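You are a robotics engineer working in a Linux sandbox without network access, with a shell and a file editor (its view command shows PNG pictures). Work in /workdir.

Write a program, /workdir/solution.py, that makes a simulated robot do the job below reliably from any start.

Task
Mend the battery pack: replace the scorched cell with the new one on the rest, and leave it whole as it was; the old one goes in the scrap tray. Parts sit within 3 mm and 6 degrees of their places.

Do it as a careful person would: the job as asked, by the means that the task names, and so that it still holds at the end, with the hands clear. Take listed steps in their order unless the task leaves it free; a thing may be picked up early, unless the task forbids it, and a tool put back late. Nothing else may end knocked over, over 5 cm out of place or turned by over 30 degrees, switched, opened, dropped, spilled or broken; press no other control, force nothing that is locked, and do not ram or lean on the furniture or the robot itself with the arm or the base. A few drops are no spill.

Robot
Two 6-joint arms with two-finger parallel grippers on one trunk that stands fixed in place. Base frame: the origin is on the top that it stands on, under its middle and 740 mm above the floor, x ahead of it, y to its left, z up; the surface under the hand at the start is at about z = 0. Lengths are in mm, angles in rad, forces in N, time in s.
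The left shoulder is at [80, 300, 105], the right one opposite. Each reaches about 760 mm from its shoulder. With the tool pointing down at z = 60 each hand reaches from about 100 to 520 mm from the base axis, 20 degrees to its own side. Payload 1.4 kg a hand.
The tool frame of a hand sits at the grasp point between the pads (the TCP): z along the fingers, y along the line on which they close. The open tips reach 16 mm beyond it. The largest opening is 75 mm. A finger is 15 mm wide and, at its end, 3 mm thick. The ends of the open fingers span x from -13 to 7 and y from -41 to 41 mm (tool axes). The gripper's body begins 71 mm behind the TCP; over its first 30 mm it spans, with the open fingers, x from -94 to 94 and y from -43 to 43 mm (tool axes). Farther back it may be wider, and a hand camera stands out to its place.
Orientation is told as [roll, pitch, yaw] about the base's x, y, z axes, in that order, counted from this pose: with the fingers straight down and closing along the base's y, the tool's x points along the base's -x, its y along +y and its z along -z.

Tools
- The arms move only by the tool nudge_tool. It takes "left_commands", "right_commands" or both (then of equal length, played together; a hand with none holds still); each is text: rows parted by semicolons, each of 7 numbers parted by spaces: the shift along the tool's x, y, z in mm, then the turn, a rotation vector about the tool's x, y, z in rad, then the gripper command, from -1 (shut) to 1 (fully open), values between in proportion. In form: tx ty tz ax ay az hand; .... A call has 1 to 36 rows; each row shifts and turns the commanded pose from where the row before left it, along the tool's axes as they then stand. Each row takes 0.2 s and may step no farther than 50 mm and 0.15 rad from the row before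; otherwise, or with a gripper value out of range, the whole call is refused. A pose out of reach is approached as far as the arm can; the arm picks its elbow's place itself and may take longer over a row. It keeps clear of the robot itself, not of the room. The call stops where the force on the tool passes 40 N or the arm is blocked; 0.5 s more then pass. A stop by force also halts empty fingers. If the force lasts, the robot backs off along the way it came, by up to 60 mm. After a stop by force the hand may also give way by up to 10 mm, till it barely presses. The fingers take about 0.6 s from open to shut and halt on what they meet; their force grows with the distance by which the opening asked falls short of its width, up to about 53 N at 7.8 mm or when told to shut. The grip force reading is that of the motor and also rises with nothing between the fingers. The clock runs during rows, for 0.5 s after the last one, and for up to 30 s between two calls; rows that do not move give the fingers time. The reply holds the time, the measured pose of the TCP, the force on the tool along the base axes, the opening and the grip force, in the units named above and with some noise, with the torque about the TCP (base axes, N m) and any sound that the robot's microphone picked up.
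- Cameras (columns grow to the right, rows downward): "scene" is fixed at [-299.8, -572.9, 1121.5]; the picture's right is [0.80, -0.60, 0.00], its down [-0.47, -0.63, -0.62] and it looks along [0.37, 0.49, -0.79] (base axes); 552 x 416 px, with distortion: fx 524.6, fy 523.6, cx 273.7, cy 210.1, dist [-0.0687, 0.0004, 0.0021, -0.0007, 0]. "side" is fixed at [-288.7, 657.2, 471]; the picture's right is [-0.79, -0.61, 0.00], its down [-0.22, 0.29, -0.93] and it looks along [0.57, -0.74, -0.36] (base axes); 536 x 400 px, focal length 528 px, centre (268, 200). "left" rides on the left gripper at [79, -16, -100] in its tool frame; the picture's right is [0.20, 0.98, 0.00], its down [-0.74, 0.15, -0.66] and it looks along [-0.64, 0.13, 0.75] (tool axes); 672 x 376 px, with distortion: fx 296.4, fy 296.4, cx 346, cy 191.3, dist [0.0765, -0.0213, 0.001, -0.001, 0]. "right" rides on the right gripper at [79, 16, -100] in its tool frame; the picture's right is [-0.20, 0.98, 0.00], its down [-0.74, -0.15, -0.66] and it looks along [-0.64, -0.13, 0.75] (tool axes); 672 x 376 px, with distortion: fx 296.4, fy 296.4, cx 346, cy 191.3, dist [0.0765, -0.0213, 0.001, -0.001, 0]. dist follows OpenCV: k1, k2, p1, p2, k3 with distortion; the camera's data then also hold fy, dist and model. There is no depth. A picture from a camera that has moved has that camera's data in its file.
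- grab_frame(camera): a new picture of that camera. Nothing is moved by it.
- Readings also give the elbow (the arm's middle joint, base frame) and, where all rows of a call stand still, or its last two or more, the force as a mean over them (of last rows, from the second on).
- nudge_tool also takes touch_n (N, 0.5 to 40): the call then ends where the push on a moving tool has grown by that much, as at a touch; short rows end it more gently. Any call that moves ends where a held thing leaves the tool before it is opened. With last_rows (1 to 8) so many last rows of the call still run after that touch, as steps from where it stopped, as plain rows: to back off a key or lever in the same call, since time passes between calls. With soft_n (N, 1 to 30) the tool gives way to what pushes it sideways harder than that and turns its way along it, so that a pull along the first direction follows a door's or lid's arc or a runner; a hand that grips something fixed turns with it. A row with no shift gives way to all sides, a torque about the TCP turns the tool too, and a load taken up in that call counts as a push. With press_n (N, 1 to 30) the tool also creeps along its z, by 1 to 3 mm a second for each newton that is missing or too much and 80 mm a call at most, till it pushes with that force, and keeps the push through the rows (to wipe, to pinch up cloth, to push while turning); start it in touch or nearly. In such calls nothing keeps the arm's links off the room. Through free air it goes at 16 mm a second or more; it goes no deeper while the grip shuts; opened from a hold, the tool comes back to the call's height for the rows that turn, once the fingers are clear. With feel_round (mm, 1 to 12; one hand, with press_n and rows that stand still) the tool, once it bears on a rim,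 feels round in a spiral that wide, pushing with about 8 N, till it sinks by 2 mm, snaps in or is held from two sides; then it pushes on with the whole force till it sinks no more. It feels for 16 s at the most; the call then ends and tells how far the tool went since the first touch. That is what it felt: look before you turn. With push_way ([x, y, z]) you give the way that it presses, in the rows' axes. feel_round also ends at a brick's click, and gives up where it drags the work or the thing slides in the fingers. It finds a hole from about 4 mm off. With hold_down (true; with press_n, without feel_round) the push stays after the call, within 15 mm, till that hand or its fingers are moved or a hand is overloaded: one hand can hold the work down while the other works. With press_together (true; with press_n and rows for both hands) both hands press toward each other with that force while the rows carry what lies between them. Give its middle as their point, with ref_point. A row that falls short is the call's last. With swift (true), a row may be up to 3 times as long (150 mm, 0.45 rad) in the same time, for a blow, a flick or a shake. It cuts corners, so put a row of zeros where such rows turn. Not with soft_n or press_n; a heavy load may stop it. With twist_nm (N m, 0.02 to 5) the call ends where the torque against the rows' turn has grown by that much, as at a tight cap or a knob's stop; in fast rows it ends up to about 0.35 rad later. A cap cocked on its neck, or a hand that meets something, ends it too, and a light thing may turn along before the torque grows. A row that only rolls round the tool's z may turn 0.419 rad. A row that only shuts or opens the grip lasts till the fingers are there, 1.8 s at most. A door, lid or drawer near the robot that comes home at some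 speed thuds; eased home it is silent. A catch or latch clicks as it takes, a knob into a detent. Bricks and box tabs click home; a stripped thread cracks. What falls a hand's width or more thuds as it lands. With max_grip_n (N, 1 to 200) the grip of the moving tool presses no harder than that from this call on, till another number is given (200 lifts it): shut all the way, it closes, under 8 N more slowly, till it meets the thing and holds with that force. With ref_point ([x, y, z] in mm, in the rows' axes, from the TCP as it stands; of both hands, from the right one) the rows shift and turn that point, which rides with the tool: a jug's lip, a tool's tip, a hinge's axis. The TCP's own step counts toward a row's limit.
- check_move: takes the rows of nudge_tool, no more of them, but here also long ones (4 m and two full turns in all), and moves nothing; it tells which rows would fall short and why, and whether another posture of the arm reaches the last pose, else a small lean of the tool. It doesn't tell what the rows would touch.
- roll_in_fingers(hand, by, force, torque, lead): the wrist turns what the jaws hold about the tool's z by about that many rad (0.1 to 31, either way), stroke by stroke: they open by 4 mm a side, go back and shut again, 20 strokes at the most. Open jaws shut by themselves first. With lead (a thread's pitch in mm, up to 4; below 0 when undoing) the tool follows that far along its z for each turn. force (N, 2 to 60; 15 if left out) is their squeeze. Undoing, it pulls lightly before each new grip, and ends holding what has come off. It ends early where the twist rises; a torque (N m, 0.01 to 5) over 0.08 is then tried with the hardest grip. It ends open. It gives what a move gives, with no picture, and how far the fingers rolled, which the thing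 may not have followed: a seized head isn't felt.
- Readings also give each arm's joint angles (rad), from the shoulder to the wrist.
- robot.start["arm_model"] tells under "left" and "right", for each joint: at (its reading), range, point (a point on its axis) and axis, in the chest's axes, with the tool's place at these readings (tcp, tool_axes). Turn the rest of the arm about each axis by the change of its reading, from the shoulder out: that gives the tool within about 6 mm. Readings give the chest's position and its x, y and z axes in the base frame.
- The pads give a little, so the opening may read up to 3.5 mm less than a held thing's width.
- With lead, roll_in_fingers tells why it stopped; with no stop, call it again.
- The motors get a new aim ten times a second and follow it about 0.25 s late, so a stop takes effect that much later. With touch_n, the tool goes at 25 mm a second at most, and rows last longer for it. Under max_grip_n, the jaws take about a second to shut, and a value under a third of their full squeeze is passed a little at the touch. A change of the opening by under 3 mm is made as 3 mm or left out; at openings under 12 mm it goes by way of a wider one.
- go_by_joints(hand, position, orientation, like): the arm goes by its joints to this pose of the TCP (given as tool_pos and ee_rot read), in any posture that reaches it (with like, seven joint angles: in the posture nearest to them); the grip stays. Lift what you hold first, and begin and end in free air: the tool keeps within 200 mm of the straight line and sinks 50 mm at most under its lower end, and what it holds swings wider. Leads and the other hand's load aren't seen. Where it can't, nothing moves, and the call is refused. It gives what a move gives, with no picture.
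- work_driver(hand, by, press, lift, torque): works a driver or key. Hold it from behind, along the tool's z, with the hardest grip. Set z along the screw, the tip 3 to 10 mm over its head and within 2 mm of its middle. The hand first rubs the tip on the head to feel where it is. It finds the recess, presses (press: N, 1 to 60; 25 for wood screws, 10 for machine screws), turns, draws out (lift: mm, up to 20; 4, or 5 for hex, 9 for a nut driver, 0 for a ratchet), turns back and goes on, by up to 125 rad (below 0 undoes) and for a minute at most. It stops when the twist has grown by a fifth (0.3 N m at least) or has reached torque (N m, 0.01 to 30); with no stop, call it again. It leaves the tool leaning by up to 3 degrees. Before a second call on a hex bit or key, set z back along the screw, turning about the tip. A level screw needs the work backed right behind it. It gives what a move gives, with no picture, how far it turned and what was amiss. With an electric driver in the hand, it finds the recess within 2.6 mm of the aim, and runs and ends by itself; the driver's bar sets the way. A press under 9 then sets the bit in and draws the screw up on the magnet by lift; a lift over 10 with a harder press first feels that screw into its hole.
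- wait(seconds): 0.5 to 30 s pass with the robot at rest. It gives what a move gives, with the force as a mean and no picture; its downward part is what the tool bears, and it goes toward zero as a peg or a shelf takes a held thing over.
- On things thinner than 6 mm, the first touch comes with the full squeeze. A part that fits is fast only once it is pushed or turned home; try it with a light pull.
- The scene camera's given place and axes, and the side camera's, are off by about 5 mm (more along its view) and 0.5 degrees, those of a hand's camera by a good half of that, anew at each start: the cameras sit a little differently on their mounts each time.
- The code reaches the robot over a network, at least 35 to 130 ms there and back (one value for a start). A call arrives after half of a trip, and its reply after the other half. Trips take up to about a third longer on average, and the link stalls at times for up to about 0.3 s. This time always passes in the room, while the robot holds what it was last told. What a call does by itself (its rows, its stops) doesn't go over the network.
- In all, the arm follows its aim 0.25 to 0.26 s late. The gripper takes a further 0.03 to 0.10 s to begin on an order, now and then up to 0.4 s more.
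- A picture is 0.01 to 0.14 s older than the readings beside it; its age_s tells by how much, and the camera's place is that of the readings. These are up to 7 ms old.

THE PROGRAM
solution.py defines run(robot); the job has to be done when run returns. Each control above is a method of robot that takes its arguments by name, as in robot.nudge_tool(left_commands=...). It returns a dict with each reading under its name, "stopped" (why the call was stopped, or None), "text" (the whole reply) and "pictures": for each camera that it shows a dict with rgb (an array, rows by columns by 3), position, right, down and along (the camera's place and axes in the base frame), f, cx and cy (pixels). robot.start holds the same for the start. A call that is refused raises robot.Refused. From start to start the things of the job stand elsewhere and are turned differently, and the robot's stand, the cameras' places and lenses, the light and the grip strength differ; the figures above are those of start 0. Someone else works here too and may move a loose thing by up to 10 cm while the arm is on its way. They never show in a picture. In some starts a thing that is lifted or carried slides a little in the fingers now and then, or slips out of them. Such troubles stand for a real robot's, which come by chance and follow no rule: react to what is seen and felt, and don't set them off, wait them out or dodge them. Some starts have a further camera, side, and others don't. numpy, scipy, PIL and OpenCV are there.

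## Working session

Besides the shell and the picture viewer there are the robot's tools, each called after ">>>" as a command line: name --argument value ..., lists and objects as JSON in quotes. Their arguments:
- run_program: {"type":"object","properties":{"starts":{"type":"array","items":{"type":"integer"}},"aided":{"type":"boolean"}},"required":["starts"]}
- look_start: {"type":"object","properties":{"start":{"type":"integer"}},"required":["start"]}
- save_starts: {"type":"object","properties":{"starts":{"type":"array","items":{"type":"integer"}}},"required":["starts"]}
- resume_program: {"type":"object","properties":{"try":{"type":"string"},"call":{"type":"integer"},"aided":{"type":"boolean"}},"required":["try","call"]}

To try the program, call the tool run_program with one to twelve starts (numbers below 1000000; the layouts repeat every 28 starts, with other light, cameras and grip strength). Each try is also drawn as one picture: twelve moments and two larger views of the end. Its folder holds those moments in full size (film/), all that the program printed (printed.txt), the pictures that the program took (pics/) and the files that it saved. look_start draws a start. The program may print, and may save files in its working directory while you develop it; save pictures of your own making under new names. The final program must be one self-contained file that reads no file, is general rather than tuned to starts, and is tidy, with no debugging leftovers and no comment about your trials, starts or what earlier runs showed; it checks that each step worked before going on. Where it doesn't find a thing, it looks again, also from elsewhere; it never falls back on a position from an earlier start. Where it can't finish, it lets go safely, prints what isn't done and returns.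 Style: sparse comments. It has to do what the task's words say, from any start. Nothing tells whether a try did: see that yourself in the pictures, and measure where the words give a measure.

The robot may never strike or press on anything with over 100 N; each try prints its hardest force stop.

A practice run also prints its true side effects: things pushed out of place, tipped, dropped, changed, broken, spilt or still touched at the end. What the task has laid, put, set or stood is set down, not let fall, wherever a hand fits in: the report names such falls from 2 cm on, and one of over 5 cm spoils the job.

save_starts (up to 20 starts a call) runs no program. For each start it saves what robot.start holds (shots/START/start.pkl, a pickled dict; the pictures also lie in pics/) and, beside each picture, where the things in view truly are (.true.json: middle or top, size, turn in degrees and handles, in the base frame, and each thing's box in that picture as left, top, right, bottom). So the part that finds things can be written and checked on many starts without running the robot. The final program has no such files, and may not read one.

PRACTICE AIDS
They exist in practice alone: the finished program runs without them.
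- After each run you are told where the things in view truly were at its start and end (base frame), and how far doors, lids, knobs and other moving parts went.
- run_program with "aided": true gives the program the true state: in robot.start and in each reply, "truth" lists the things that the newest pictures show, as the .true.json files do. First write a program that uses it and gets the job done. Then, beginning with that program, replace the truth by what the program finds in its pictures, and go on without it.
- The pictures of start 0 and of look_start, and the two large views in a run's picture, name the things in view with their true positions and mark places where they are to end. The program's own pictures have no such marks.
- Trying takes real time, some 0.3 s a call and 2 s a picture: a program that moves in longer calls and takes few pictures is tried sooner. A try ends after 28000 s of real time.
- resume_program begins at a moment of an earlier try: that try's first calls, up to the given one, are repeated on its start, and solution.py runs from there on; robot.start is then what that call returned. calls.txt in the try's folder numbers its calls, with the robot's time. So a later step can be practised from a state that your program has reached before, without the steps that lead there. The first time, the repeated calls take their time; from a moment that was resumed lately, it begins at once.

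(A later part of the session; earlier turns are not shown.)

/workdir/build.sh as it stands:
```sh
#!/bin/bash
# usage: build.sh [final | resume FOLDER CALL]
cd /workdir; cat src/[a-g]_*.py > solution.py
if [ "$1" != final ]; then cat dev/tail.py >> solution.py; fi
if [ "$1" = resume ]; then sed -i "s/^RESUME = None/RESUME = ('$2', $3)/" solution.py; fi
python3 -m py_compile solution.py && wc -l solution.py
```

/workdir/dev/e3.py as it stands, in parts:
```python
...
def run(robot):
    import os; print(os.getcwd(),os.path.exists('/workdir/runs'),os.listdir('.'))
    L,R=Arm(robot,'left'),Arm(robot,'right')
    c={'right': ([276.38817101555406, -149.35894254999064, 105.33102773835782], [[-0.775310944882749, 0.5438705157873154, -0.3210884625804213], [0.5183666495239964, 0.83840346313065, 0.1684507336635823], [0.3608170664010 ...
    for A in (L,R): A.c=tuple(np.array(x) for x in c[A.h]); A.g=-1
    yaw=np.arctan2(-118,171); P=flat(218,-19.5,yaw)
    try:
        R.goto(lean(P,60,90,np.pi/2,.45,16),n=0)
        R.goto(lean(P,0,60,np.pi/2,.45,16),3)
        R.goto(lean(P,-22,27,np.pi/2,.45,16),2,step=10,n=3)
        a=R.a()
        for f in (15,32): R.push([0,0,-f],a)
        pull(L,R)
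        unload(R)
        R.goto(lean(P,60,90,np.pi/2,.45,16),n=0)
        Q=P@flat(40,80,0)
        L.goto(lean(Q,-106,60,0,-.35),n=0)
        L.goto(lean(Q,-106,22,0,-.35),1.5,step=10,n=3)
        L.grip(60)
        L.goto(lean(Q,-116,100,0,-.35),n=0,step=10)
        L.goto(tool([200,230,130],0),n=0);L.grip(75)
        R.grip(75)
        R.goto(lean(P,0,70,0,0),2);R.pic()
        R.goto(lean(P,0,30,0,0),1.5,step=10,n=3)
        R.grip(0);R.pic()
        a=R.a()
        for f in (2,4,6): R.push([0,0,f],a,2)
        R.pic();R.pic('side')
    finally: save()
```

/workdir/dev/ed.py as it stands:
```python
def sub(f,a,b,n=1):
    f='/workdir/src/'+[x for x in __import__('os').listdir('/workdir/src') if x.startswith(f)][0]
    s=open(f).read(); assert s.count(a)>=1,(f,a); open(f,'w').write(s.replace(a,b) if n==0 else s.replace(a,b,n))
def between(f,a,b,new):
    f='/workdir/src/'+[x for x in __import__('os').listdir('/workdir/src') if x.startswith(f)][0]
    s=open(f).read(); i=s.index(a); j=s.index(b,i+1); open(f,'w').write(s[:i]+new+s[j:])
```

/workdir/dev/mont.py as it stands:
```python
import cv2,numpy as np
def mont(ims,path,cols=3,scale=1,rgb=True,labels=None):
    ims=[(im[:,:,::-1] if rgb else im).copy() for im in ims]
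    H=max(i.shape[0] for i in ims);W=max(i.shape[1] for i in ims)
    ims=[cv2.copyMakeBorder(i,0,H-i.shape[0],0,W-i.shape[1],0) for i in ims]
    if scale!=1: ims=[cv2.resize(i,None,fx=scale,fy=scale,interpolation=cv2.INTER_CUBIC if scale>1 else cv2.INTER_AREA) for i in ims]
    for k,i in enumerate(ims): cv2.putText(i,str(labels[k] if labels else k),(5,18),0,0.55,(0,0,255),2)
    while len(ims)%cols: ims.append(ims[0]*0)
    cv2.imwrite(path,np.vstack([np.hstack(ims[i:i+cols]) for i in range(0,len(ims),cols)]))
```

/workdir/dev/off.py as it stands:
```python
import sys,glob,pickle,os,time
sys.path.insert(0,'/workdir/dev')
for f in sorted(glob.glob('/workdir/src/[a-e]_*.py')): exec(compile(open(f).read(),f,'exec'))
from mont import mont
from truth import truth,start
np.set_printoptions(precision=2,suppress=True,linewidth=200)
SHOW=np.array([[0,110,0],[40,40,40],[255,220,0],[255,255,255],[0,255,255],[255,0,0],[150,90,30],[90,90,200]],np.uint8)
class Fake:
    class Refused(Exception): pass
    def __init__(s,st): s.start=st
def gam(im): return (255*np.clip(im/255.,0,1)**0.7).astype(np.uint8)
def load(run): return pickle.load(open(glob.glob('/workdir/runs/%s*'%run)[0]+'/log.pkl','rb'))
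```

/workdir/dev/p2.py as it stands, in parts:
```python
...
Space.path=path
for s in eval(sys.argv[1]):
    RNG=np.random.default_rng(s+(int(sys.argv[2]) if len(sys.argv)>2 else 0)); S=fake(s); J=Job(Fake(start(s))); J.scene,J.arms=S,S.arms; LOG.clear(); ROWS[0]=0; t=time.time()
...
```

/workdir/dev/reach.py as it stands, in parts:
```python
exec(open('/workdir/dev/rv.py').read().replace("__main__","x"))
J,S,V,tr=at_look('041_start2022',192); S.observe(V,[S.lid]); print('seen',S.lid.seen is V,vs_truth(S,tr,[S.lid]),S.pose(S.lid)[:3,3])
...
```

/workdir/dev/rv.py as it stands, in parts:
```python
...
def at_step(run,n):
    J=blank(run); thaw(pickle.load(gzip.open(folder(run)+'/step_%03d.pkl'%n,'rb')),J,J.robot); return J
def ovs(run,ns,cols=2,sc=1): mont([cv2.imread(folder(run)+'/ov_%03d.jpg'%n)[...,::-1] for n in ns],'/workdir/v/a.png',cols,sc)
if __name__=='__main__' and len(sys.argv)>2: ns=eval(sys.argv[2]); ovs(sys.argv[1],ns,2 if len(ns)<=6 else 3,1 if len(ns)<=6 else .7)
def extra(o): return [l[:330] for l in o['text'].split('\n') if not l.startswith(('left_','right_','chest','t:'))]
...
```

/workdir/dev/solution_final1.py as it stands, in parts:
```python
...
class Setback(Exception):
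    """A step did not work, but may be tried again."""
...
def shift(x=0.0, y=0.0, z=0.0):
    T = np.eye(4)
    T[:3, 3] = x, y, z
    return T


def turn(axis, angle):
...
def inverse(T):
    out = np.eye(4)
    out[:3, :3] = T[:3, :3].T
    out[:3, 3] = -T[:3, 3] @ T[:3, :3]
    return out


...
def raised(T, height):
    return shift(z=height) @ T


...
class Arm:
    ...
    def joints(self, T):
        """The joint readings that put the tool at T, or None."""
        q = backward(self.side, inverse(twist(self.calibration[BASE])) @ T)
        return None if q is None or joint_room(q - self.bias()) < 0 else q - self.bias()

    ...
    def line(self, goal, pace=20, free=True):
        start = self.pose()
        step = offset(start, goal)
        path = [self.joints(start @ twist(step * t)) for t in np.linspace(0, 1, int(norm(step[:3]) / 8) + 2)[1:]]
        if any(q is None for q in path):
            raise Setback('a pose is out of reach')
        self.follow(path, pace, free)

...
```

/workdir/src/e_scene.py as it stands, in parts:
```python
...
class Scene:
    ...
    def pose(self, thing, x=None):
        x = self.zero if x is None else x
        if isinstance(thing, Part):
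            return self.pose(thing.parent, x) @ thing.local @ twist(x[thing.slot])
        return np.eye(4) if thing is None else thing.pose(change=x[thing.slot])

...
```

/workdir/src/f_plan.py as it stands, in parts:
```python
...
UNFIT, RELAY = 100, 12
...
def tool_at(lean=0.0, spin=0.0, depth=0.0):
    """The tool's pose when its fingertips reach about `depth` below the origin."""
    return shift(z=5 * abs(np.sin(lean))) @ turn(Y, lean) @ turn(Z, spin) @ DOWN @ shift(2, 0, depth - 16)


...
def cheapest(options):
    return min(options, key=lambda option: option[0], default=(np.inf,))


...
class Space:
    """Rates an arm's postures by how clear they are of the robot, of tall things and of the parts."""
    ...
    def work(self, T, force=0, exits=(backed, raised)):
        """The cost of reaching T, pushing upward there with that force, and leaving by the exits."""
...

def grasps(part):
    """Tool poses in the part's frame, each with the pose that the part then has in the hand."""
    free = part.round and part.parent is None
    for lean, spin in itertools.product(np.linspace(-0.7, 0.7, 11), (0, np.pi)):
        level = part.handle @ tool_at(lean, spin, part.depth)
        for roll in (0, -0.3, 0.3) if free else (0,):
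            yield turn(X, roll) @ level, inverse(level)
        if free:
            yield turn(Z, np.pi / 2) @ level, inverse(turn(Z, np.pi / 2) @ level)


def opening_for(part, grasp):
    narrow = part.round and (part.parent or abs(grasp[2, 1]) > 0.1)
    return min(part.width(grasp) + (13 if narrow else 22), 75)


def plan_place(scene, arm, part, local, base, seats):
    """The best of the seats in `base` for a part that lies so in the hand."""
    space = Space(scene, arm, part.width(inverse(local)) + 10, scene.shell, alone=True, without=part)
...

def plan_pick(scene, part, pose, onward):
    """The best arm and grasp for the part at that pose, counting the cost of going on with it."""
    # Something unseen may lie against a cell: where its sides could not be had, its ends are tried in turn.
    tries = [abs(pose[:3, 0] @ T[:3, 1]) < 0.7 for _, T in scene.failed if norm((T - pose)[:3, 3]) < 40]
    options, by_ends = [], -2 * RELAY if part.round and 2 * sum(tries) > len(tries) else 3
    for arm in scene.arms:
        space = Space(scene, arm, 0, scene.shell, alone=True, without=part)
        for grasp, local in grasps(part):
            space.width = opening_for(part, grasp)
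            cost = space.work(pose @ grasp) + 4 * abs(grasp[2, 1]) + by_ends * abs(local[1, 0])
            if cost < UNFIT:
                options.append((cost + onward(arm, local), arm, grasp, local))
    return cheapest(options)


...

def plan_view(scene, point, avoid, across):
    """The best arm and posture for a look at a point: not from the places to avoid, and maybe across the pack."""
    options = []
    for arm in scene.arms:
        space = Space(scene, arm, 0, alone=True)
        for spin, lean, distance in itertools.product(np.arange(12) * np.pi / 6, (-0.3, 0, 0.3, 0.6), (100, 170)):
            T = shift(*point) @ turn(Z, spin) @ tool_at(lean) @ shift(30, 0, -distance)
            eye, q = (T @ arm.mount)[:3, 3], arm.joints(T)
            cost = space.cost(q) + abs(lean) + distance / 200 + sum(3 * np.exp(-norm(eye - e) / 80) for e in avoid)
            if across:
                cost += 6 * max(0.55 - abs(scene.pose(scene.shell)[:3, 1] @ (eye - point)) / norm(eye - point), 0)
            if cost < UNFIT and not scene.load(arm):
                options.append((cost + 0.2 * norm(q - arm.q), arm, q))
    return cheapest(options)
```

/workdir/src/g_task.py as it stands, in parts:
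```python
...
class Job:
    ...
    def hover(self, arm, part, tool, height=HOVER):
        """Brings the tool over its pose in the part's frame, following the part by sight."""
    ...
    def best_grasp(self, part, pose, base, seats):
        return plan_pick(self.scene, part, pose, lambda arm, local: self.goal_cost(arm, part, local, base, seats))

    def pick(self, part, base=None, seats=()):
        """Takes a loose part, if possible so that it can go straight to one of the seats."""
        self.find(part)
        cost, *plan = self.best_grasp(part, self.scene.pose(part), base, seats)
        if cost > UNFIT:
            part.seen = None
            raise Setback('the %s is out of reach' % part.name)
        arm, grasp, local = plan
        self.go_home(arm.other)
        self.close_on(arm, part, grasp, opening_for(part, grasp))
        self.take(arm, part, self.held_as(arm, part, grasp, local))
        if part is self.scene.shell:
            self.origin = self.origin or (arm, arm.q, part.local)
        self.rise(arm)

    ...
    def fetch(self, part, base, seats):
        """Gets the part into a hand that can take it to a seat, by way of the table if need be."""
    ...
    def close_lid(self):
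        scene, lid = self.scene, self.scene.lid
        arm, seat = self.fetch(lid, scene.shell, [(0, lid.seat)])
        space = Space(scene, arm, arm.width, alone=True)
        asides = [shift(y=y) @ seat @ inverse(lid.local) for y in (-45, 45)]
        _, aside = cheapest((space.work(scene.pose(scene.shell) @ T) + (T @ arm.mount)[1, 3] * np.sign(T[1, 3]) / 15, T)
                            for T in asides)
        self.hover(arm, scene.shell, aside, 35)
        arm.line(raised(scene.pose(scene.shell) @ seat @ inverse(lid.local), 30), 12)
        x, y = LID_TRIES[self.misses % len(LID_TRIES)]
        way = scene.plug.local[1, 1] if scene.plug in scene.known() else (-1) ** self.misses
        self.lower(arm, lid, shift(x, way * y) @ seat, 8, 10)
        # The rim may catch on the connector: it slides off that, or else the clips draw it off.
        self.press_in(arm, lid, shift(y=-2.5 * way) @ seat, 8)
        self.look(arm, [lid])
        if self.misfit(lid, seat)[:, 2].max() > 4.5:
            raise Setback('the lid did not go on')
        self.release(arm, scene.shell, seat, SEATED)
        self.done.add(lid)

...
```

View /workdir/v/a.png

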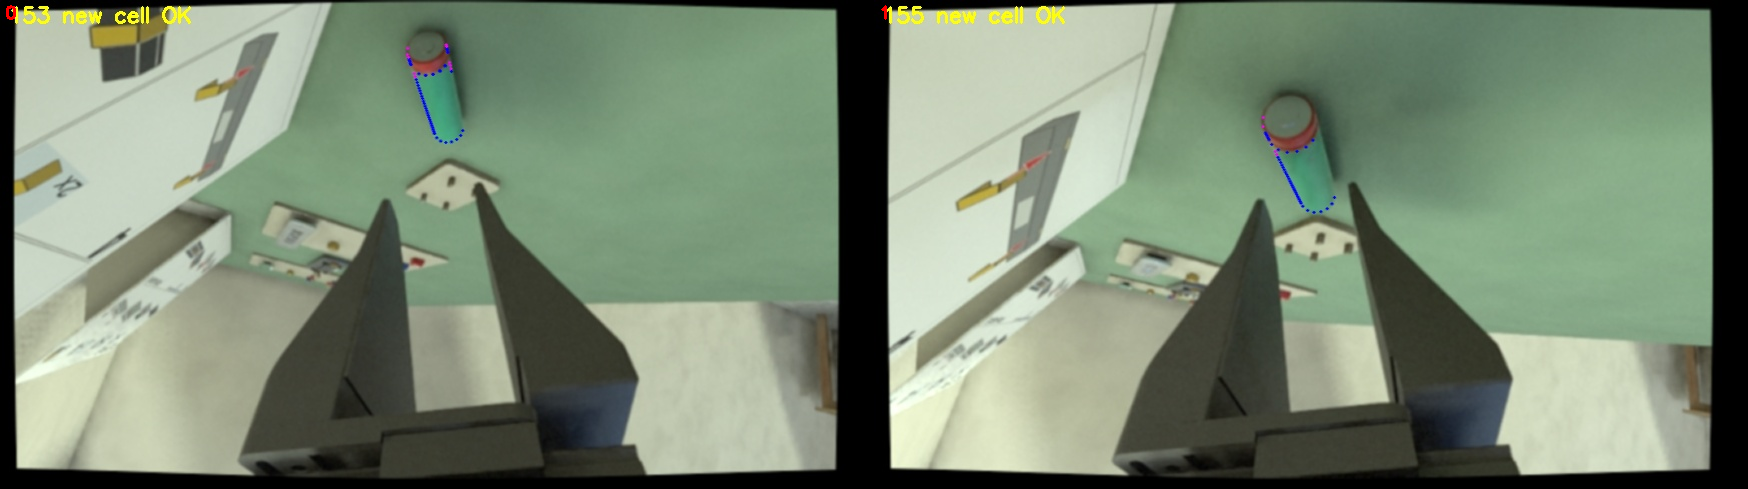

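```bash
cd /workdir; rm -rf dev/src_bak6; cp -r src dev/src_bak6; python3 - <<'E'
exec(open('/workdir/dev/ed.py').read())
sub('f','''def grasps(part):
    """Tool poses in the part's frame, each with the pose that the part then has in the hand."""
    free = part.round and part.parent is None
    for lean, spin in itertools.product(np.linspace(-0.7, 0.7, 11), (0, np.pi)):
        level = part.handle @ tool_at(lean, spin, part.depth)
        for roll in (0, -0.3, 0.3) if free else (0,):
            yield turn(X, roll) @ level, inverse(level)
        if free:
            yield turn(Z, np.pi / 2) @ level, inverse(turn(Z, np.pi / 2) @ level)
''','''def grasps(part):
    """Tool poses in the part's frame, each with the pose that the part then has in the hand."""
    free = part.round and part.parent is None
    for lean, spin in itertools.product(np.linspace(-0.7, 0.7, 11), (0, np.pi)):
        level = part.handle @ tool_at(lean, spin, part.depth)
        for roll in (0, -0.3, 0.3) if free else (0,):
            yield turn(X, roll) @ level, inverse(level)
        if free:
            yield turn(Z, np.pi / 2) @ level, inverse(turn(Z, np.pi / 2) @ level)


def far_grasps(cell):
    """Grasps off the middle and more from the side, which reach a little farther."""
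    for lean, spin, x in itertools.product(np.linspace(-0.7, 0.7, 11), (0, np.pi), (-14, 0, 14)):
        level = shift(x) @ tool_at(lean, spin, cell.depth - 1)
        for roll in np.linspace(-0.48, 0.48, 7):
            yield turn(X, roll) @ level, inverse(level)
''')
sub('f','''def plan_pick(scene, part, pose, onward):''','''def plan_pick(scene, part, pose, onward, choices=grasps):''')
sub('f','''        for grasp, local in grasps(part):
            space.width = opening_for(part, grasp)
            cost = space.work(pose @ grasp) + 4''','''        for grasp, local in choices(part):
            space.width = opening_for(part, grasp)
            cost = space.work(pose @ grasp) + 4''')
sub('g','''        cost, *plan = self.best_grasp(part, self.scene.pose(part), base, seats)
        if cost > UNFIT:
''','''        cost, *plan = self.best_grasp(part, self.scene.pose(part), base, seats)
        if cost > UNFIT and part.round:
            cost, *plan = plan_pick(self.scene, part, self.scene.pose(part), lambda arm, local: 0, far_grasps)
        if cost > UNFIT:
''')
E
cat > dev/r21.py <<'E'
exec(open('/workdir/dev/rv.py').read().replace("__main__","x"))
J=at_step('035_start21',149); S=J.scene; pose=S.pose(S.new)
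for dx in (0,10,20,30,40,50):
    P=shift(dx)@pose; t=time.time()
    a=plan_pick(S,S.new,P,lambda a,l:0); b=plan_pick(S,S.new,P,lambda a,l:0,far_grasps)
    print(dx,round(a[0],1),round(b[0],1),b[2][:3,3] if len(b)>1 else '',b[2][2,1] if len(b)>1 else '',round(time.time()-t,1))
E
python3 dev/r21.py; timeout 500 python3 dev/p2.py "[21,7,5]" 2>&1 | cut -c1-900
```

```text
0 7.1 5.8 [21.13 -6.05 11.61] -0.46177917554148284 0.2
10 inf 6.6 [22.6  -5.82 11.18] -0.46177917554148284 0.1
20 inf 7.0 [ 8.6  -5.82 11.18] -0.46177917554148284 0.2
30 inf 7.6 [22.6  -5.82 11.18] -0.46177917554148284 0.1
40 inf 8.1 [22.6  -5.82 11.18] -0.46177917554148284 0.1
50 inf 9.3 [ 9.9  -5.48 10.53] -0.46177917554148284 0.1
The pack is mended.
21 77s cpu, 252s moving pac:l(+8) >215,-10|45 pressr(-18,-7) @24 -35N cli:l(+24) 29N >375,170|68 pressl(+27,-10) @-25 -35N cli:r(-24) 35N >235,-190|-0 lid:l(+0) >215,170|45 pressl(+27,-9) @-13 -35N sco:r(+16) 35N >350,-98|-175 new:r(+35,+23) lid:l(+0) cli:r(-16) cli:l(-0) pac:l(+8) >377,64|174
Could not put on the lid this time: there is no room for the left arm.
Could not put on the lid this time: there is no room for the left arm.
Could not put on the lid this time: there is no room for the left arm.
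Could not put on the lid this time: there is no room for the left arm.
Could not put on the lid this time: there is no room for the left arm.
Could not put on the lid this time: there is no room for the left arm.
Could not put on the lid this time: there is no room for the left arm.
Could not put on the lid this time: there is no room for the left arm.
Could not put on the lid this time: a pose is out of reach.
Could not put on the lid this time: a pose is out of reach.
Not done: put on the lid, and all that follows.
7 82s cpu, 207s moving pac:l(+16) >275,70|90 pressr(-10,+0) @25 -30N cli:l(+32) 24N >275,310|90 pressl(+29,-0) @-11 -35N cli:r(-8) 35N >255,-230|90 lid:l(+16) >375,230|90 pressl(+29,+0) @-13 -35N sco:r(+8) 35N >152,39|-103 new:l(-33,+15) lid:l(+16) >215,-130|157 [path 1.2s 0.7] lid:r(-0) >215,-130|157
The pack is mended.
5 69s cpu, 250s moving pac:l(+8) >155,-110|112 [path 2.0s 1.7] pressl(-0,+0) @-27 -32N cli:r(-40) 29N >255,-330|90 pressr(-27,-9) @12 -35N cli:l(+8) 35N >235,190|112 lid:r(-16) >315,-250|112 pressr(-27,-10) @13 -35N sco:l(-8) 35N >218,37|-158 new:l(-8,+17) lid:r(-16) cli:r(+0) cli:l(+0) pac:l(+8) >377,233|-178 [path 1.0s 0.8]
```

```bash
cd /workdir; cat >> dev/p2.py <<'E'
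E
sed -e 's/^for s in eval(sys.argv\[1\]):/i0=Setback.__init__\ndef si(s,*a):\n    LOG.append("\\n!%s %s\\n"%(a[0],[f.name+":%d"%f.lineno for f in traceback.extract_stack()[-6:-1]])); i0(s,*a)\nSetback.__init__=si\nfor s in eval(sys.argv[1]):/' dev/p2.py > dev/p2b.py; mv dev/p2b.py dev/p2.py; timeout 550 python3 dev/p2.py "[21,7]" 2>&1 | grep -v "^Could" | cut -c1-600
```

```text
The pack is mended.
21 79s cpu, 252s moving pac:l(+8) >215,-10|45 pressr(-18,-7) @24 -35N cli:l(+24) 29N >375,170|68 pressl(+27,-10) @-25 -35N cli:r(-24) 35N >235,-190|-0 lid:l(+0) >215,170|45 pressl(+27,-9) @-13 -35N sco:r(+16) 35N >350,-98|-175 new:r(+35,+23) lid:l(+0) cli:r(-16) cli:l(-0) pac:l(+8) >377,64|174
Not done: put on the lid, and all that follows.
7 87s cpu, 207s moving pac:l(+16) >275,70|90 pressr(-10,+0) @25 -30N cli:l(+32) 24N >275,310|90 pressl(+29,-0) @-11 -35N cli:r(-8) 35N >255,-230|90 lid:l(+16) >375,230|90 pressl(+29,+0) @-13 -35N sco:r(+8) 35N >152,39|-103 new:l(-33,+15) lid:l(+16) 
!there is no room for the left arm ['close_lid:464', 'hover:126', 'travel:102', 'path:44', 'path:128']
 
!there is no room for the left arm ['close_lid:464', 'hover:126', 'travel:102', 'path:44', 'path:128']
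 
!there is no room for the left arm ['close_lid:464', 'hover:126', 'travel:102', 'path:44', 'path:128']
 
!there is no room for the left arm ['close_lid:464', 'hover:126', 'travel:102', 'path:44', 'path:128']
 
!there is no room for the left arm ['close_lid:464', 'hover:126', 'travel:102', 'path:44', 'path:128']
 
!there is no room for the left arm ['close_lid:464', 'hover:126', 'travel:102', 'path:44', 'path:128']
 
!there is no room for the left arm ['close_lid:464', 'hover:126', 'travel:102', 'path:44', 'path:128']
 
!there is no room for the left arm ['close_lid:464', 'hover:126', 'travel:102', 'path:44', 'path:128']
 >215,-130|157 [path 1.2s 0.7] lid:r(-0) 
!a pose is out of reach ['run:605', 'attempt:582', 'close_lid:464', 'hover:126', 'travel:101']
 
!a pose is out of reach ['run:605', 'attempt:582', 'close_lid:464', 'hover:126', 'travel:101']
 >215,-130|157
```

```bash
cd /workdir; python3 - <<'E'
s=open('/workdir/dev/p2.py').read()
s=s.replace("i0=Setback.__init__","""c0=Job.close_lid
def cl(s):
    if os.environ.get('DUMP'):
        scene,lid=s.scene,s.scene.lid; arm,seat=s.fetch(lid,scene.shell,[(0,lid.seat)]); sp=Space(scene,arm,arm.width,alone=True)
        for x in (0,-40,40):
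          print(x,[(y,round(sp.work(scene.pose(scene.shell)@shift(x,y)@seat@inverse(lid.local)),1),round(sp.cost(arm.joints(raised(scene.pose(scene.shell)@shift(x,y)@seat@inverse(lid.local),35))),1)) for y in (-70,-45,-25,0,25,45,70)])
        raise SystemExit
    c0(s)
Job.close_lid=cl
i0=Setback.__init__""")
open('/workdir/dev/p2.py','w').write('import os\n'+s)
E
DUMP=1 timeout 550 python3 dev/p2.py "[7]" 2>&1 | sed 's/np.float64//g' | cut -c1-400
```

```text
0 [(-70, inf, (128.4)), (-45, inf, (110.7)), (-25, inf, (2.1)), (0, (1.7), (0.8)), (25, inf, (0.6)), (45, inf, (0.7)), (70, inf, (0.7))]
-40 [(-70, inf, (124.8)), (-45, inf, (107.7)), (-25, inf, (2.3)), (0, (2.1), (1.0)), (25, inf, (0.7)), (45, inf, (0.7)), (70, (1.3), (0.7))]
40 [(-70, (2.3), (103.6)), (-45, (1.4), (1.1)), (-25, inf, (0.8)), (0, (1.3), (0.6)), (25, inf, (0.6)), (45, (0.9), (0.7)), (70, (0.6), (0.7))]
```

```bash
cd /workdir; python3 - <<'E'
exec(open('/workdir/dev/ed.py').read())
between('g','''        space = Space(scene, arm, arm.width, alone=True)
        asides =''','''        arm.line(raised(scene.pose(scene.shell) @ seat @ inverse(lid.local), 30), 12)''','''        self.hover(arm, scene.shell, plan_aside(scene, arm, seat @ inverse(lid.local)), 0)
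''')
sub('f','''def plan_view(scene, point, avoid, across):''','''def plan_aside(scene, arm, tool):
    """A tool pose over and beside the given one on the pack, from which the camera sees past the held lid."""
    space, options = Space(scene, arm, arm.width, alone=True), []
    for y in -45, 45, -25, 25:
        aside = shift(0, y, 35) @ tool
        T = scene.pose(scene.shell) @ aside
        hidden = (aside @ arm.mount)[1, 3] * np.sign(y) / 15 + (45 - abs(y)) / 5
        options.append((space.work(T, exits=()) + space.cost(arm.joints(T)) + hidden, aside))
    return cheapest(options)[1]


def plan_view(scene, point, avoid, across):''')
E
grep -n "def close_lid" -A18 src/g_task.py; cat dev/ed.py
(timeout 3400 python3 dev/p2.py "range(7,28,2)" > v/dry_a.txt 2>&1; timeout 1000 python3 dev/p2.py "[1,3,5]" >> v/dry_a.txt 2>&1) &
(timeout 3400 python3 dev/p2.py "range(0,28,2)" > v/dry_b.txt 2>&1) &
sleep 1; echo started
```

```text
457:    def close_lid(self):
458-        scene, lid = self.scene, self.scene.lid
459-        arm, seat = self.fetch(lid, scene.shell, [(0, lid.seat)])
460-        self.hover(arm, scene.shell, plan_aside(scene, arm, seat @ inverse(lid.local)), 0)
461-        arm.line(raised(scene.pose(scene.shell) @ seat @ inverse(lid.local), 30), 12)
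462-        x, y = LID_TRIES[self.misses % len(LID_TRIES)]
463-        way = scene.plug.local[1, 1] if scene.plug in scene.known() else (-1) ** self.misses
464-        self.lower(arm, lid, shift(x, way * y) @ seat, 8, 10)
465-        # The rim may catch on the connector: it slides off that, or else the clips draw it off.
466-        self.press_in(arm, lid, shift(y=-2.5 * way) @ seat, 8)
467-        self.look(arm, [lid])
468-        if self.misfit(lid, seat)[:, 2].max() > 4.5:
469-            raise Setback('the lid did not go on')
470-        self.release(arm, scene.shell, seat, SEATED)
471-        self.done.add(lid)
472-
473-    def stand_up(self, clip):
474-        """Gives a fallen clip a quarter turn: the hand takes it leaning one way and sets it down leaning the other."""
475-        scene, pose = self.scene, self.scene.pose(clip)
def sub(f,a,b,n=1):
    f='/workdir/src/'+[x for x in __import__('os').listdir('/workdir/src') if x.startswith(f)][0]
    s=open(f).read(); assert s.count(a)>=1,(f,a); open(f,'w').write(s.replace(a,b) if n==0 else s.replace(a,b,n))
def between(f,a,b,new):
    f='/workdir/src/'+[x for x in __import__('os').listdir('/workdir/src') if x.startswith(f)][0]
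    s=open(f).read(); i=s.index(a); j=s.index(b,i+1); open(f,'w').write(s[:i]+new+s[j:])
started
```

```bash
sleep 570; cd /workdir; cut -c1-520 v/dry_a.txt v/dry_b.txt | grep -v "^The pack is mended" | head -30
```

```text
(no output)
```

```bash
sleep 560; cd /workdir; ps aux | grep p2.py | head -4 | cut -c1-150; cut -c1-420 v/dry_a.txt v/dry_b.txt | grep -v "^The pack is mended" | head -40
```

```text
agent    13873  0.0  0.0   4320  2632 ?        S    18:55   0:00 grep p2.py
7 87s cpu, 252s moving pac:l(+16) >275,70|90 pressr(-10,+0) @25 -30N cli:l(+32) 24N >275,310|90 pressl(+29,-0) @-11 -35N cli:r(-8) 35N >255,-230|90 lid:l(+16) >375,230|90 pressl(+29,+0) @-13 -35N sco:r(+8) 35N >152,39|-103 new:l(-33,+15) lid:l(+16) cli:r(-0) cli:l(+0) pac:l(+16) >374,204|-173
9 92s cpu, 242s moving pac:l(-8) [path 0.5s 1.1] >215,30|-68 pressl(-18,+7) @24 -34N cli:r(+24) 30N >415,-190|-68 pressr(+29,+0) @-11 -34N cli:l(-16) 35N >255,270|-68 lid:l(-0) >295,10|-68 pressl(-18,+7) @33 -32N sco:r(+24) 30N >278,-229|127 new:r(+8) lid:l(-0) cli:l(-8) cli:r(+8) pac:l(-8) >353,-54|-47 [path 0.7s 1.3]
11 73s cpu, 249s moving pac:l(-8) >275,-10|-113 pressl(-29,-0) @24 -35N cli:r(+24) 34N >255,-250|-113 pressr(+18,-6) @-24 -33N cli:l(-32) 24N >335,230|-113 lid:l(-0) >195,30|-113 pressl(-29,-0) @13 -35N sco:r(+16) 35N >454,-89|-133 new:l(-8) lid:r(+8) cli:l(-0) cli:r(+0) pac:l(-8) >409,172|-66
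13 89s cpu, 239s moving pac:l(+8) >255,110|90 pressl(+29,-0) @-11 -35N cli:r(-16) 35N >215,-170|90 pressr(-18,+7) @50 -25N cli:l(+32) 25N >255,350|90 lid:l(+8) >355,230|90 pressr(-18,+6) @43 -26N sco:l(-32) 27N >152,71|-117 new:l(-0) lid:l(+8) cli:r(-8) cli:l(+0) pac:l(+8) >372,209|-170
15 85s cpu, 268s moving pac:r(+0) >195,-70|-68 pressr(+27,+10) @-12 -35N cli:l(-16) 35N >235,130|-68 pressl(-9,+3) @25 -32N cli:r(+40) 24N >295,-290|-112 lid:l(-8) >435,190|-68 pressr(+27,+9) @-13 -35N sco:l(+16) 35N >335,-130|112 sco:r(-0) >354,-490|-76 new:l(+8) lid:l(-8) cli:l(-0) cli:r(+8) pac:r(+0) >270,-229|-114
17 91s cpu, 269s moving pac:r(+0) >235,10|-45 pressl(-18,+7) @24 -35N cli:r(+24) 30N >275,-170|-45 pressr(+27,+10) @-12 -35N cli:l(-24) 35N >275,250|-45 lid:l(-8) >475,130|-45 pressr(+27,+10) @-13 -35N sco:l(-16) 35N >195,-90|-68 sco:r(+8) >286,-439|65 new:r(+16) lid:l(-8) cli:l(-0) cli:r(-0) pac:r(+0) >276,-155|-94
19 65s cpu, 196s moving pressl(-27,+9) @12 -35N cli:r(+8) 31N >215,-130|-79 pressr(+29,+0) @-63 -19N cli:l(-32) 27N >235,390|-79 lid:l(-0) >415,290|-101 pressl(-27,+9) @13 -35N sco:r(+8) 31N >172,12|-95 new:l(-24) lid:l(-0) cli:l(-0) cli:l(-24)
21 84s cpu, 252s moving pac:l(+8) >215,-10|45 pressr(-18,-7) @24 -35N cli:l(+24) 29N >375,170|68 pressl(+27,-10) @-25 -35N cli:r(-24) 35N >235,-190|-0 lid:l(+0) >215,170|45 pressl(+27,-9) @-13 -35N sco:r(+16) 35N >350,-98|-175 new:r(+35,+23) lid:l(+0) cli:r(-16) cli:l(-0) pac:l(+8) >377,64|174
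23 72s cpu, 243s moving pac:l(-0) >235,50|-90 pressl(-29,-0) @24 -35N cli:r(+24) 34N >335,-90|-90 pressr(+10,+0) @-12 -34N cli:l(-32) 24N >275,290|-90 lid:l(-8) >475,230|-68 pressl(-29,-0) @-36 -35N sco:r(+24) 29N >250,-239|151 new:r(-8,-17) lid:l(-8) cli:l(-0) cli:r(+0) pac:l(-0) >298,-54|-157
25 75s cpu, 272s moving pac:r(+8) >215,10|-68 pressl(-18,+7) @37 -31N cli:r(+24) 28N >255,-230|-68 pressr(+29,+0) @-24 -35N cli:l(-16) 35N >255,350|-68 lid:r(+0) >335,-30|-68 pressr(+29,+0) @36 -35N sco:l(-16) 35N >415,30|-68 sco:r(+8) >397,-297|100 new:l(+16) lid:r(+0) cli:l(-0) cli:r(+0) pac:r(+8) >194,-80|-52
27 73s cpu, 251s moving pac:r(+0) >195,70|-113 pressl(-27,+9) @12 -35N cli:r(+16) 35N >275,-310|-113 pressr(+9,+3) @-25 -32N cli:l(-40) 26N >275,310|-90 lid:r(+8) >375,-70|-68 pressl(-27,+10) @13 -35N sco:r(-16) 35N >239,-152|89 new:r(-0,+17) lid:r(+8) cli:l(-0) cli:r(+0) pac:r(+0) >419,-124|-93
1 75s cpu, 262s moving pac:r(-0) >275,10|90 pressr(-9,-3) @13 -35N cli:l(+32) 27N >375,270|90 pressl(+9,-3) @-13 -35N cli:r(-32) 26N >175,-110|112 lid:l(+8) >475,330|157 pressl(+19,-0) @-13 -35N sco:r(-32) 32N >286,-288|55 new:l(+24) lid:l(+8) [path 0.6s 1.1] cli:r(-8) cli:l(+16) pac:r(-0) >217,-20|-35
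3 87s cpu, 292s moving pac:r(-8) >255,-70|90 pressl(+18,+6) @-37 -29N cli:r(-32) 24N >275,-310|90 pressr(-29,+0) @24 -35N cli:l(+24) 32N >255,270|90 [path 1.0s 1.4] lid:r(-8) >355,-190|90 pressr(-29,+0) @13 -35N sco:l(+16) 35N >175,-90|90 sco:r(-8) >494,-271|-35 new:l(-0) >195,150|-114 new:l(-8,+17) lid:r(-8) cli:r(-0) cli:l(+16) pac:r(-8) >250,-128|-3
5 71s cpu, 249s moving pac:l(+8) >155,-110|112 [path 0.6s 0.6] pressl(-0,+0) @-27 -32N cli:r(-40) 29N >255,-330|90 pressr(-27,-9) @12 -35N cli:l(+8) 35N >235,190|112 lid:r(-16) >315,-250|112 pressr(-27,-10) @13 -35N sco:l(-8) 35N >218,37|-158 new:l(-8,+17) lid:r(-16) cli:r(+0) cli:l(+0) pac:l(+8) >377,233|-178 [path 1.1s 1.3]
0 92s cpu, 265s moving pac:l(+8) >195,10|-113 pressl(-29,-0) @24 -35N cli:r(+16) 35N >255,-330|-113 pressr(+18,+6) @-37 -30N cli:l(-24) 28N >375,310|-90 lid:r(+8) >455,-350|-158 [path 0.9s 1.2] pressl(-27,+9) @-36 -35N sco:r(+16) 35N >300,-164|156 new:l(+8) lid:r(+8) [path 0.7s 1.2] cli:l(-16) cli:r(+0) pac:l(+8) >128,0|-81
2 78s cpu, 245s moving pac:r(+0) >235,-50|-90 pressr(+29,+0) @-24 -35N cli:l(-24) 34N >215,190|-90 pressl(-10,-0) @12 -34N cli:r(+32) 24N >255,-290|-90 lid:l(-0) >395,30|-112 pressl(-18,-7) @23 -33N sco:r(+24) 30N >391,-379|-123 new:l(-16) lid:l(-0) cli:l(-0) cli:r(+0) pac:r(+0) >362,-137|-58
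4 69s cpu, 253s moving pac:r(+0) >275,-10|-90 pressl(-9,+3) @26 -33N cli:r(+32) 25N >255,-250|-112 pressr(+27,-9) @-24 -35N cli:l(-24) 35N >275,230|-90 lid:r(+0) >175,-10|-90 pressl(-27,-9) @22 -33N sco:r(-24) 35N >333,-389|2 new:l(+8) lid:r(+0) cli:l(-0) cli:r(+0) pac:r(+0) >298,-147|-73
6 87s cpu, 235s moving pac:r(+0) >195,-30|-135 pressr(+19,-0) @-25 -35N cli:l(-24) 31N >415,210|-112 pressl(-27,+9) @12 -35N cli:r(+24) 35N >215,-150|-158 lid:r(+8) >315,-310|-135 pressr(+19,-0) @-33 -33N sco:l(-24) 31N >369,-66|34 new:l(-0) lid:r(+8) cli:l(-8) cli:r(+0) pac:r(+0) >243,-195|-87
8 68s cpu, 262s moving pac:l(-16) >255,10|-90 pressr(+9,+3) @-26 -33N cli:l(-32) 25N >255,250|-90 pressl(-27,-10) @10 -35N cli:r(+24) 35N >255,-350|-113 lid:l(-0) >455,70|-135 pressl(-27,-9) @22 -35N sco:r(-24) 35N >357,-220|63 new:l(+8) lid:l(-0) cli:l(-0) cli:r(+0) pac:l(-16) >460,37|-89
10 84s cpu, 253s moving pac:r(+0) >215,-10|-45 pressl(-18,+7) @24 -35N cli:r(+24) 30N >255,-190|-45 pressr(+27,+10) @-25 -35N cli:l(-24) 35N >275,270|-45 lid:l(-0) >415,270|-45 pressl(-19,+0) @-26 -34N sco:r(+24) 30N >325,-386|-120 new:l(-0) lid:l(-0) cli:l(-0) cli:r(+0) pac:r(+0) >302,-134|-119
12 71s cpu, 273s moving pac:r(+8) >275,-10|-113 pressl(-29,-0) @11 -35N cli:r(+16) 35N >255,-330|-113 pressr(+18,-6) @-24 -33N cli:l(-32) 26N >275,230|-113 lid:r(+8) >395,-10|-113 pressr(+27,-10) @27 -34N sco:l(+32) 32N >195,50|67 sco:r(-8) >388,-283|-95 new:l(+8) lid:r(+8) cli:l(-0) cli:r(+0) pac:r(+8) >411,-14|-119
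14 70s cpu, 244s moving pac:r(-8) >235,-90|112 pressr(-27,-9) @25 -35N cli:l(+24) 30N >255,310|112 [path 1.4s 1.5] pressl(+9,-3) @-38 [path 0.8s 1.4] -28N cli:r(-40) 26N >315,-330|90 lid:r(-8) >175,-150|113 pressl(+9,-3) @-33 -28N sco:r(-40) 28N >473,-271|66 new:r(+16) [path 0.7s 1.2] lid:r(-8) cli:r(+0) cli:l(+16) [path 1.6s 1.6] pac:r(-8) >278,-110|-13
16 77s cpu, 263s moving pac:r(+8) >235,50|-135 pressr(+18,+6) @-24 -33N cli:l(-24) 34N >395,230|-112 pressl(-27,+9) @25 -35N cli:r(+16) 35N >215,-130|-135 lid:l(+0) >235,210|-135 pressr(+18,+6) @26 -35N sco:l(-24) 31N >415,-10|-112 sco:r(+8) >211,-339|111 new:l(-8) lid:l(+0) cli:l(+0) cli:r(+0) pac:r(+8) >424,-178|-113
18 71s cpu, 267s moving pac:r(+0) >275,-10|-90 pressl(-9,+3) @26 -33N cli:r(+32) 25N >255,-250|-113 pressr(+27,-9) @-24 -35N cli:l(-24) 35N >275,230|-90 lid:r(+0) >175,-10|-90 pressr(+27,-9) @-22 -35N sco:l(-24) 35N >375,-70|-90 sco:r(+8) >353,-374|-149 new:l(-8) lid:r(+0) cli:l(-0) cli:r(+0) pac:r(+0) >328,-127|-143
20 66s cpu, 253s moving pac:l(-16) >275,10|-45 pressl(-18,+7) @24 -34N cli:r(+24) 31N >435,-170|-68 pressr(+27,+10) @-25 -35N cli:l(-16) 35N >275,290|-45 lid:l(-8) >435,90|-68 pressr(+27,+9) @-13 -35N sco:l(+16) 35N >236,-136|73 new:r(-8,+17) lid:l(-8) cli:l(-0) cli:r(-0) pac:l(-16) >475,85|-91
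22 69s cpu, 275s moving pac:r(+0) >275,-10|-113 pressl(-29,-0) @24 -34N cli:r(+24) 32N >255,-250|-113 pressr(+18,-6) @-24 -33N cli:l(-32) 26N >375,210|-113 lid:r(+8) >375,-30|-113 pressr(+27,-9) @27 -33N sco:l(-32) 32N >195,50|-113 sco:r(+8) >405,-453|-178 new:r(+0) lid:r(+8) cli:l(-0) cli:r(+0) pac:r(+0) >234,-312|-111
24 64s cpu, 236s moving pac:r(+8) >215,70|-90 pressr(+18,-6) @-24 -33N cli:l(-32) 26N >255,310|-90 pressl(-29,-0) @11 -35N cli:r(+24) 31N >215,-170|-90 lid:l(-0) >415,210|-90 pressl(-29,-0) @-36 -35N sco:r(+24) 28N >306,-298|-145 new:r(+32) lid:l(-0) cli:l(-0) cli:r(+0) pac:r(+8) >162,-79|-80
26 72s cpu, 244s moving pac:r(+8) >275,-10|-113 pressr(+18,-6) @-24 -35N cli:l(-32) 26N >275,230|-113 pressl(-29,-0) @11 -35N cli:r(+16) 35N >255,-310|-113 lid:r(+0) >175,10|-113 pressl(-29,-0) @-36 -35N sco:r(+16) 35N >369,-202|-167 new:l(-8) lid:r(+0) cli:l(-0) cli:r(+0) pac:r(+8) >183,-33|-60
```

```bash
cd /workdir; grep -c "The pack is mended" v/dry_a.txt v/dry_b.txt; grep -c "^!" v/dry_a.txt v/dry_b.txt; ./build.sh final; awk 'length>120{print FILENAME": "FNR}' solution.py; grep -n "open(\|pickle\|truth\|imwrite" solution.py; cp solution.py dev/solution_final2.py; cat dev/check.py
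```

```text
v/dry_a.txt:14
v/dry_b.txt:14
v/dry_a.txt:0
v/dry_b.txt:0
1937 solution.py
import sys,numpy as np
# per line: start | shell x y yaw | lid x y z yaw | clip | clip | cell | scorched x y | tray x y yaw
for l in sys.stdin:
    if not l.strip(): continue
    p=[[float(v) for v in f.split()] for f in l.split('|')]; sx,sy,sa=p[1]
    def rel(q,o=(sx,sy),a=sa): c,s=np.cos(np.radians(a)),np.sin(np.radians(a)); dx,dy=q[0]-o[0],q[1]-o[1]; return np.array([dx*c+dy*s,-dx*s+dy*c])
    out=[]
    for q,xs,z in zip(p[2:6],([0],[-104,104],[-104,104],[-103.5,-34.5,34.5,103.5]),(15,15,15,12)):
        r=rel(q); out.append('%.1f mm %.0f deg'%(min(np.linalg.norm([r[0]-x,r[1]+6.6,q[2]-z]) for x in xs),abs((q[3]-sa+180)%360-180)))
    print(int(p[0][0]),'lid, clips, cell:',out,'scrap in tray at',rel(p[6],p[7][:2],p[7][2]).round())
```

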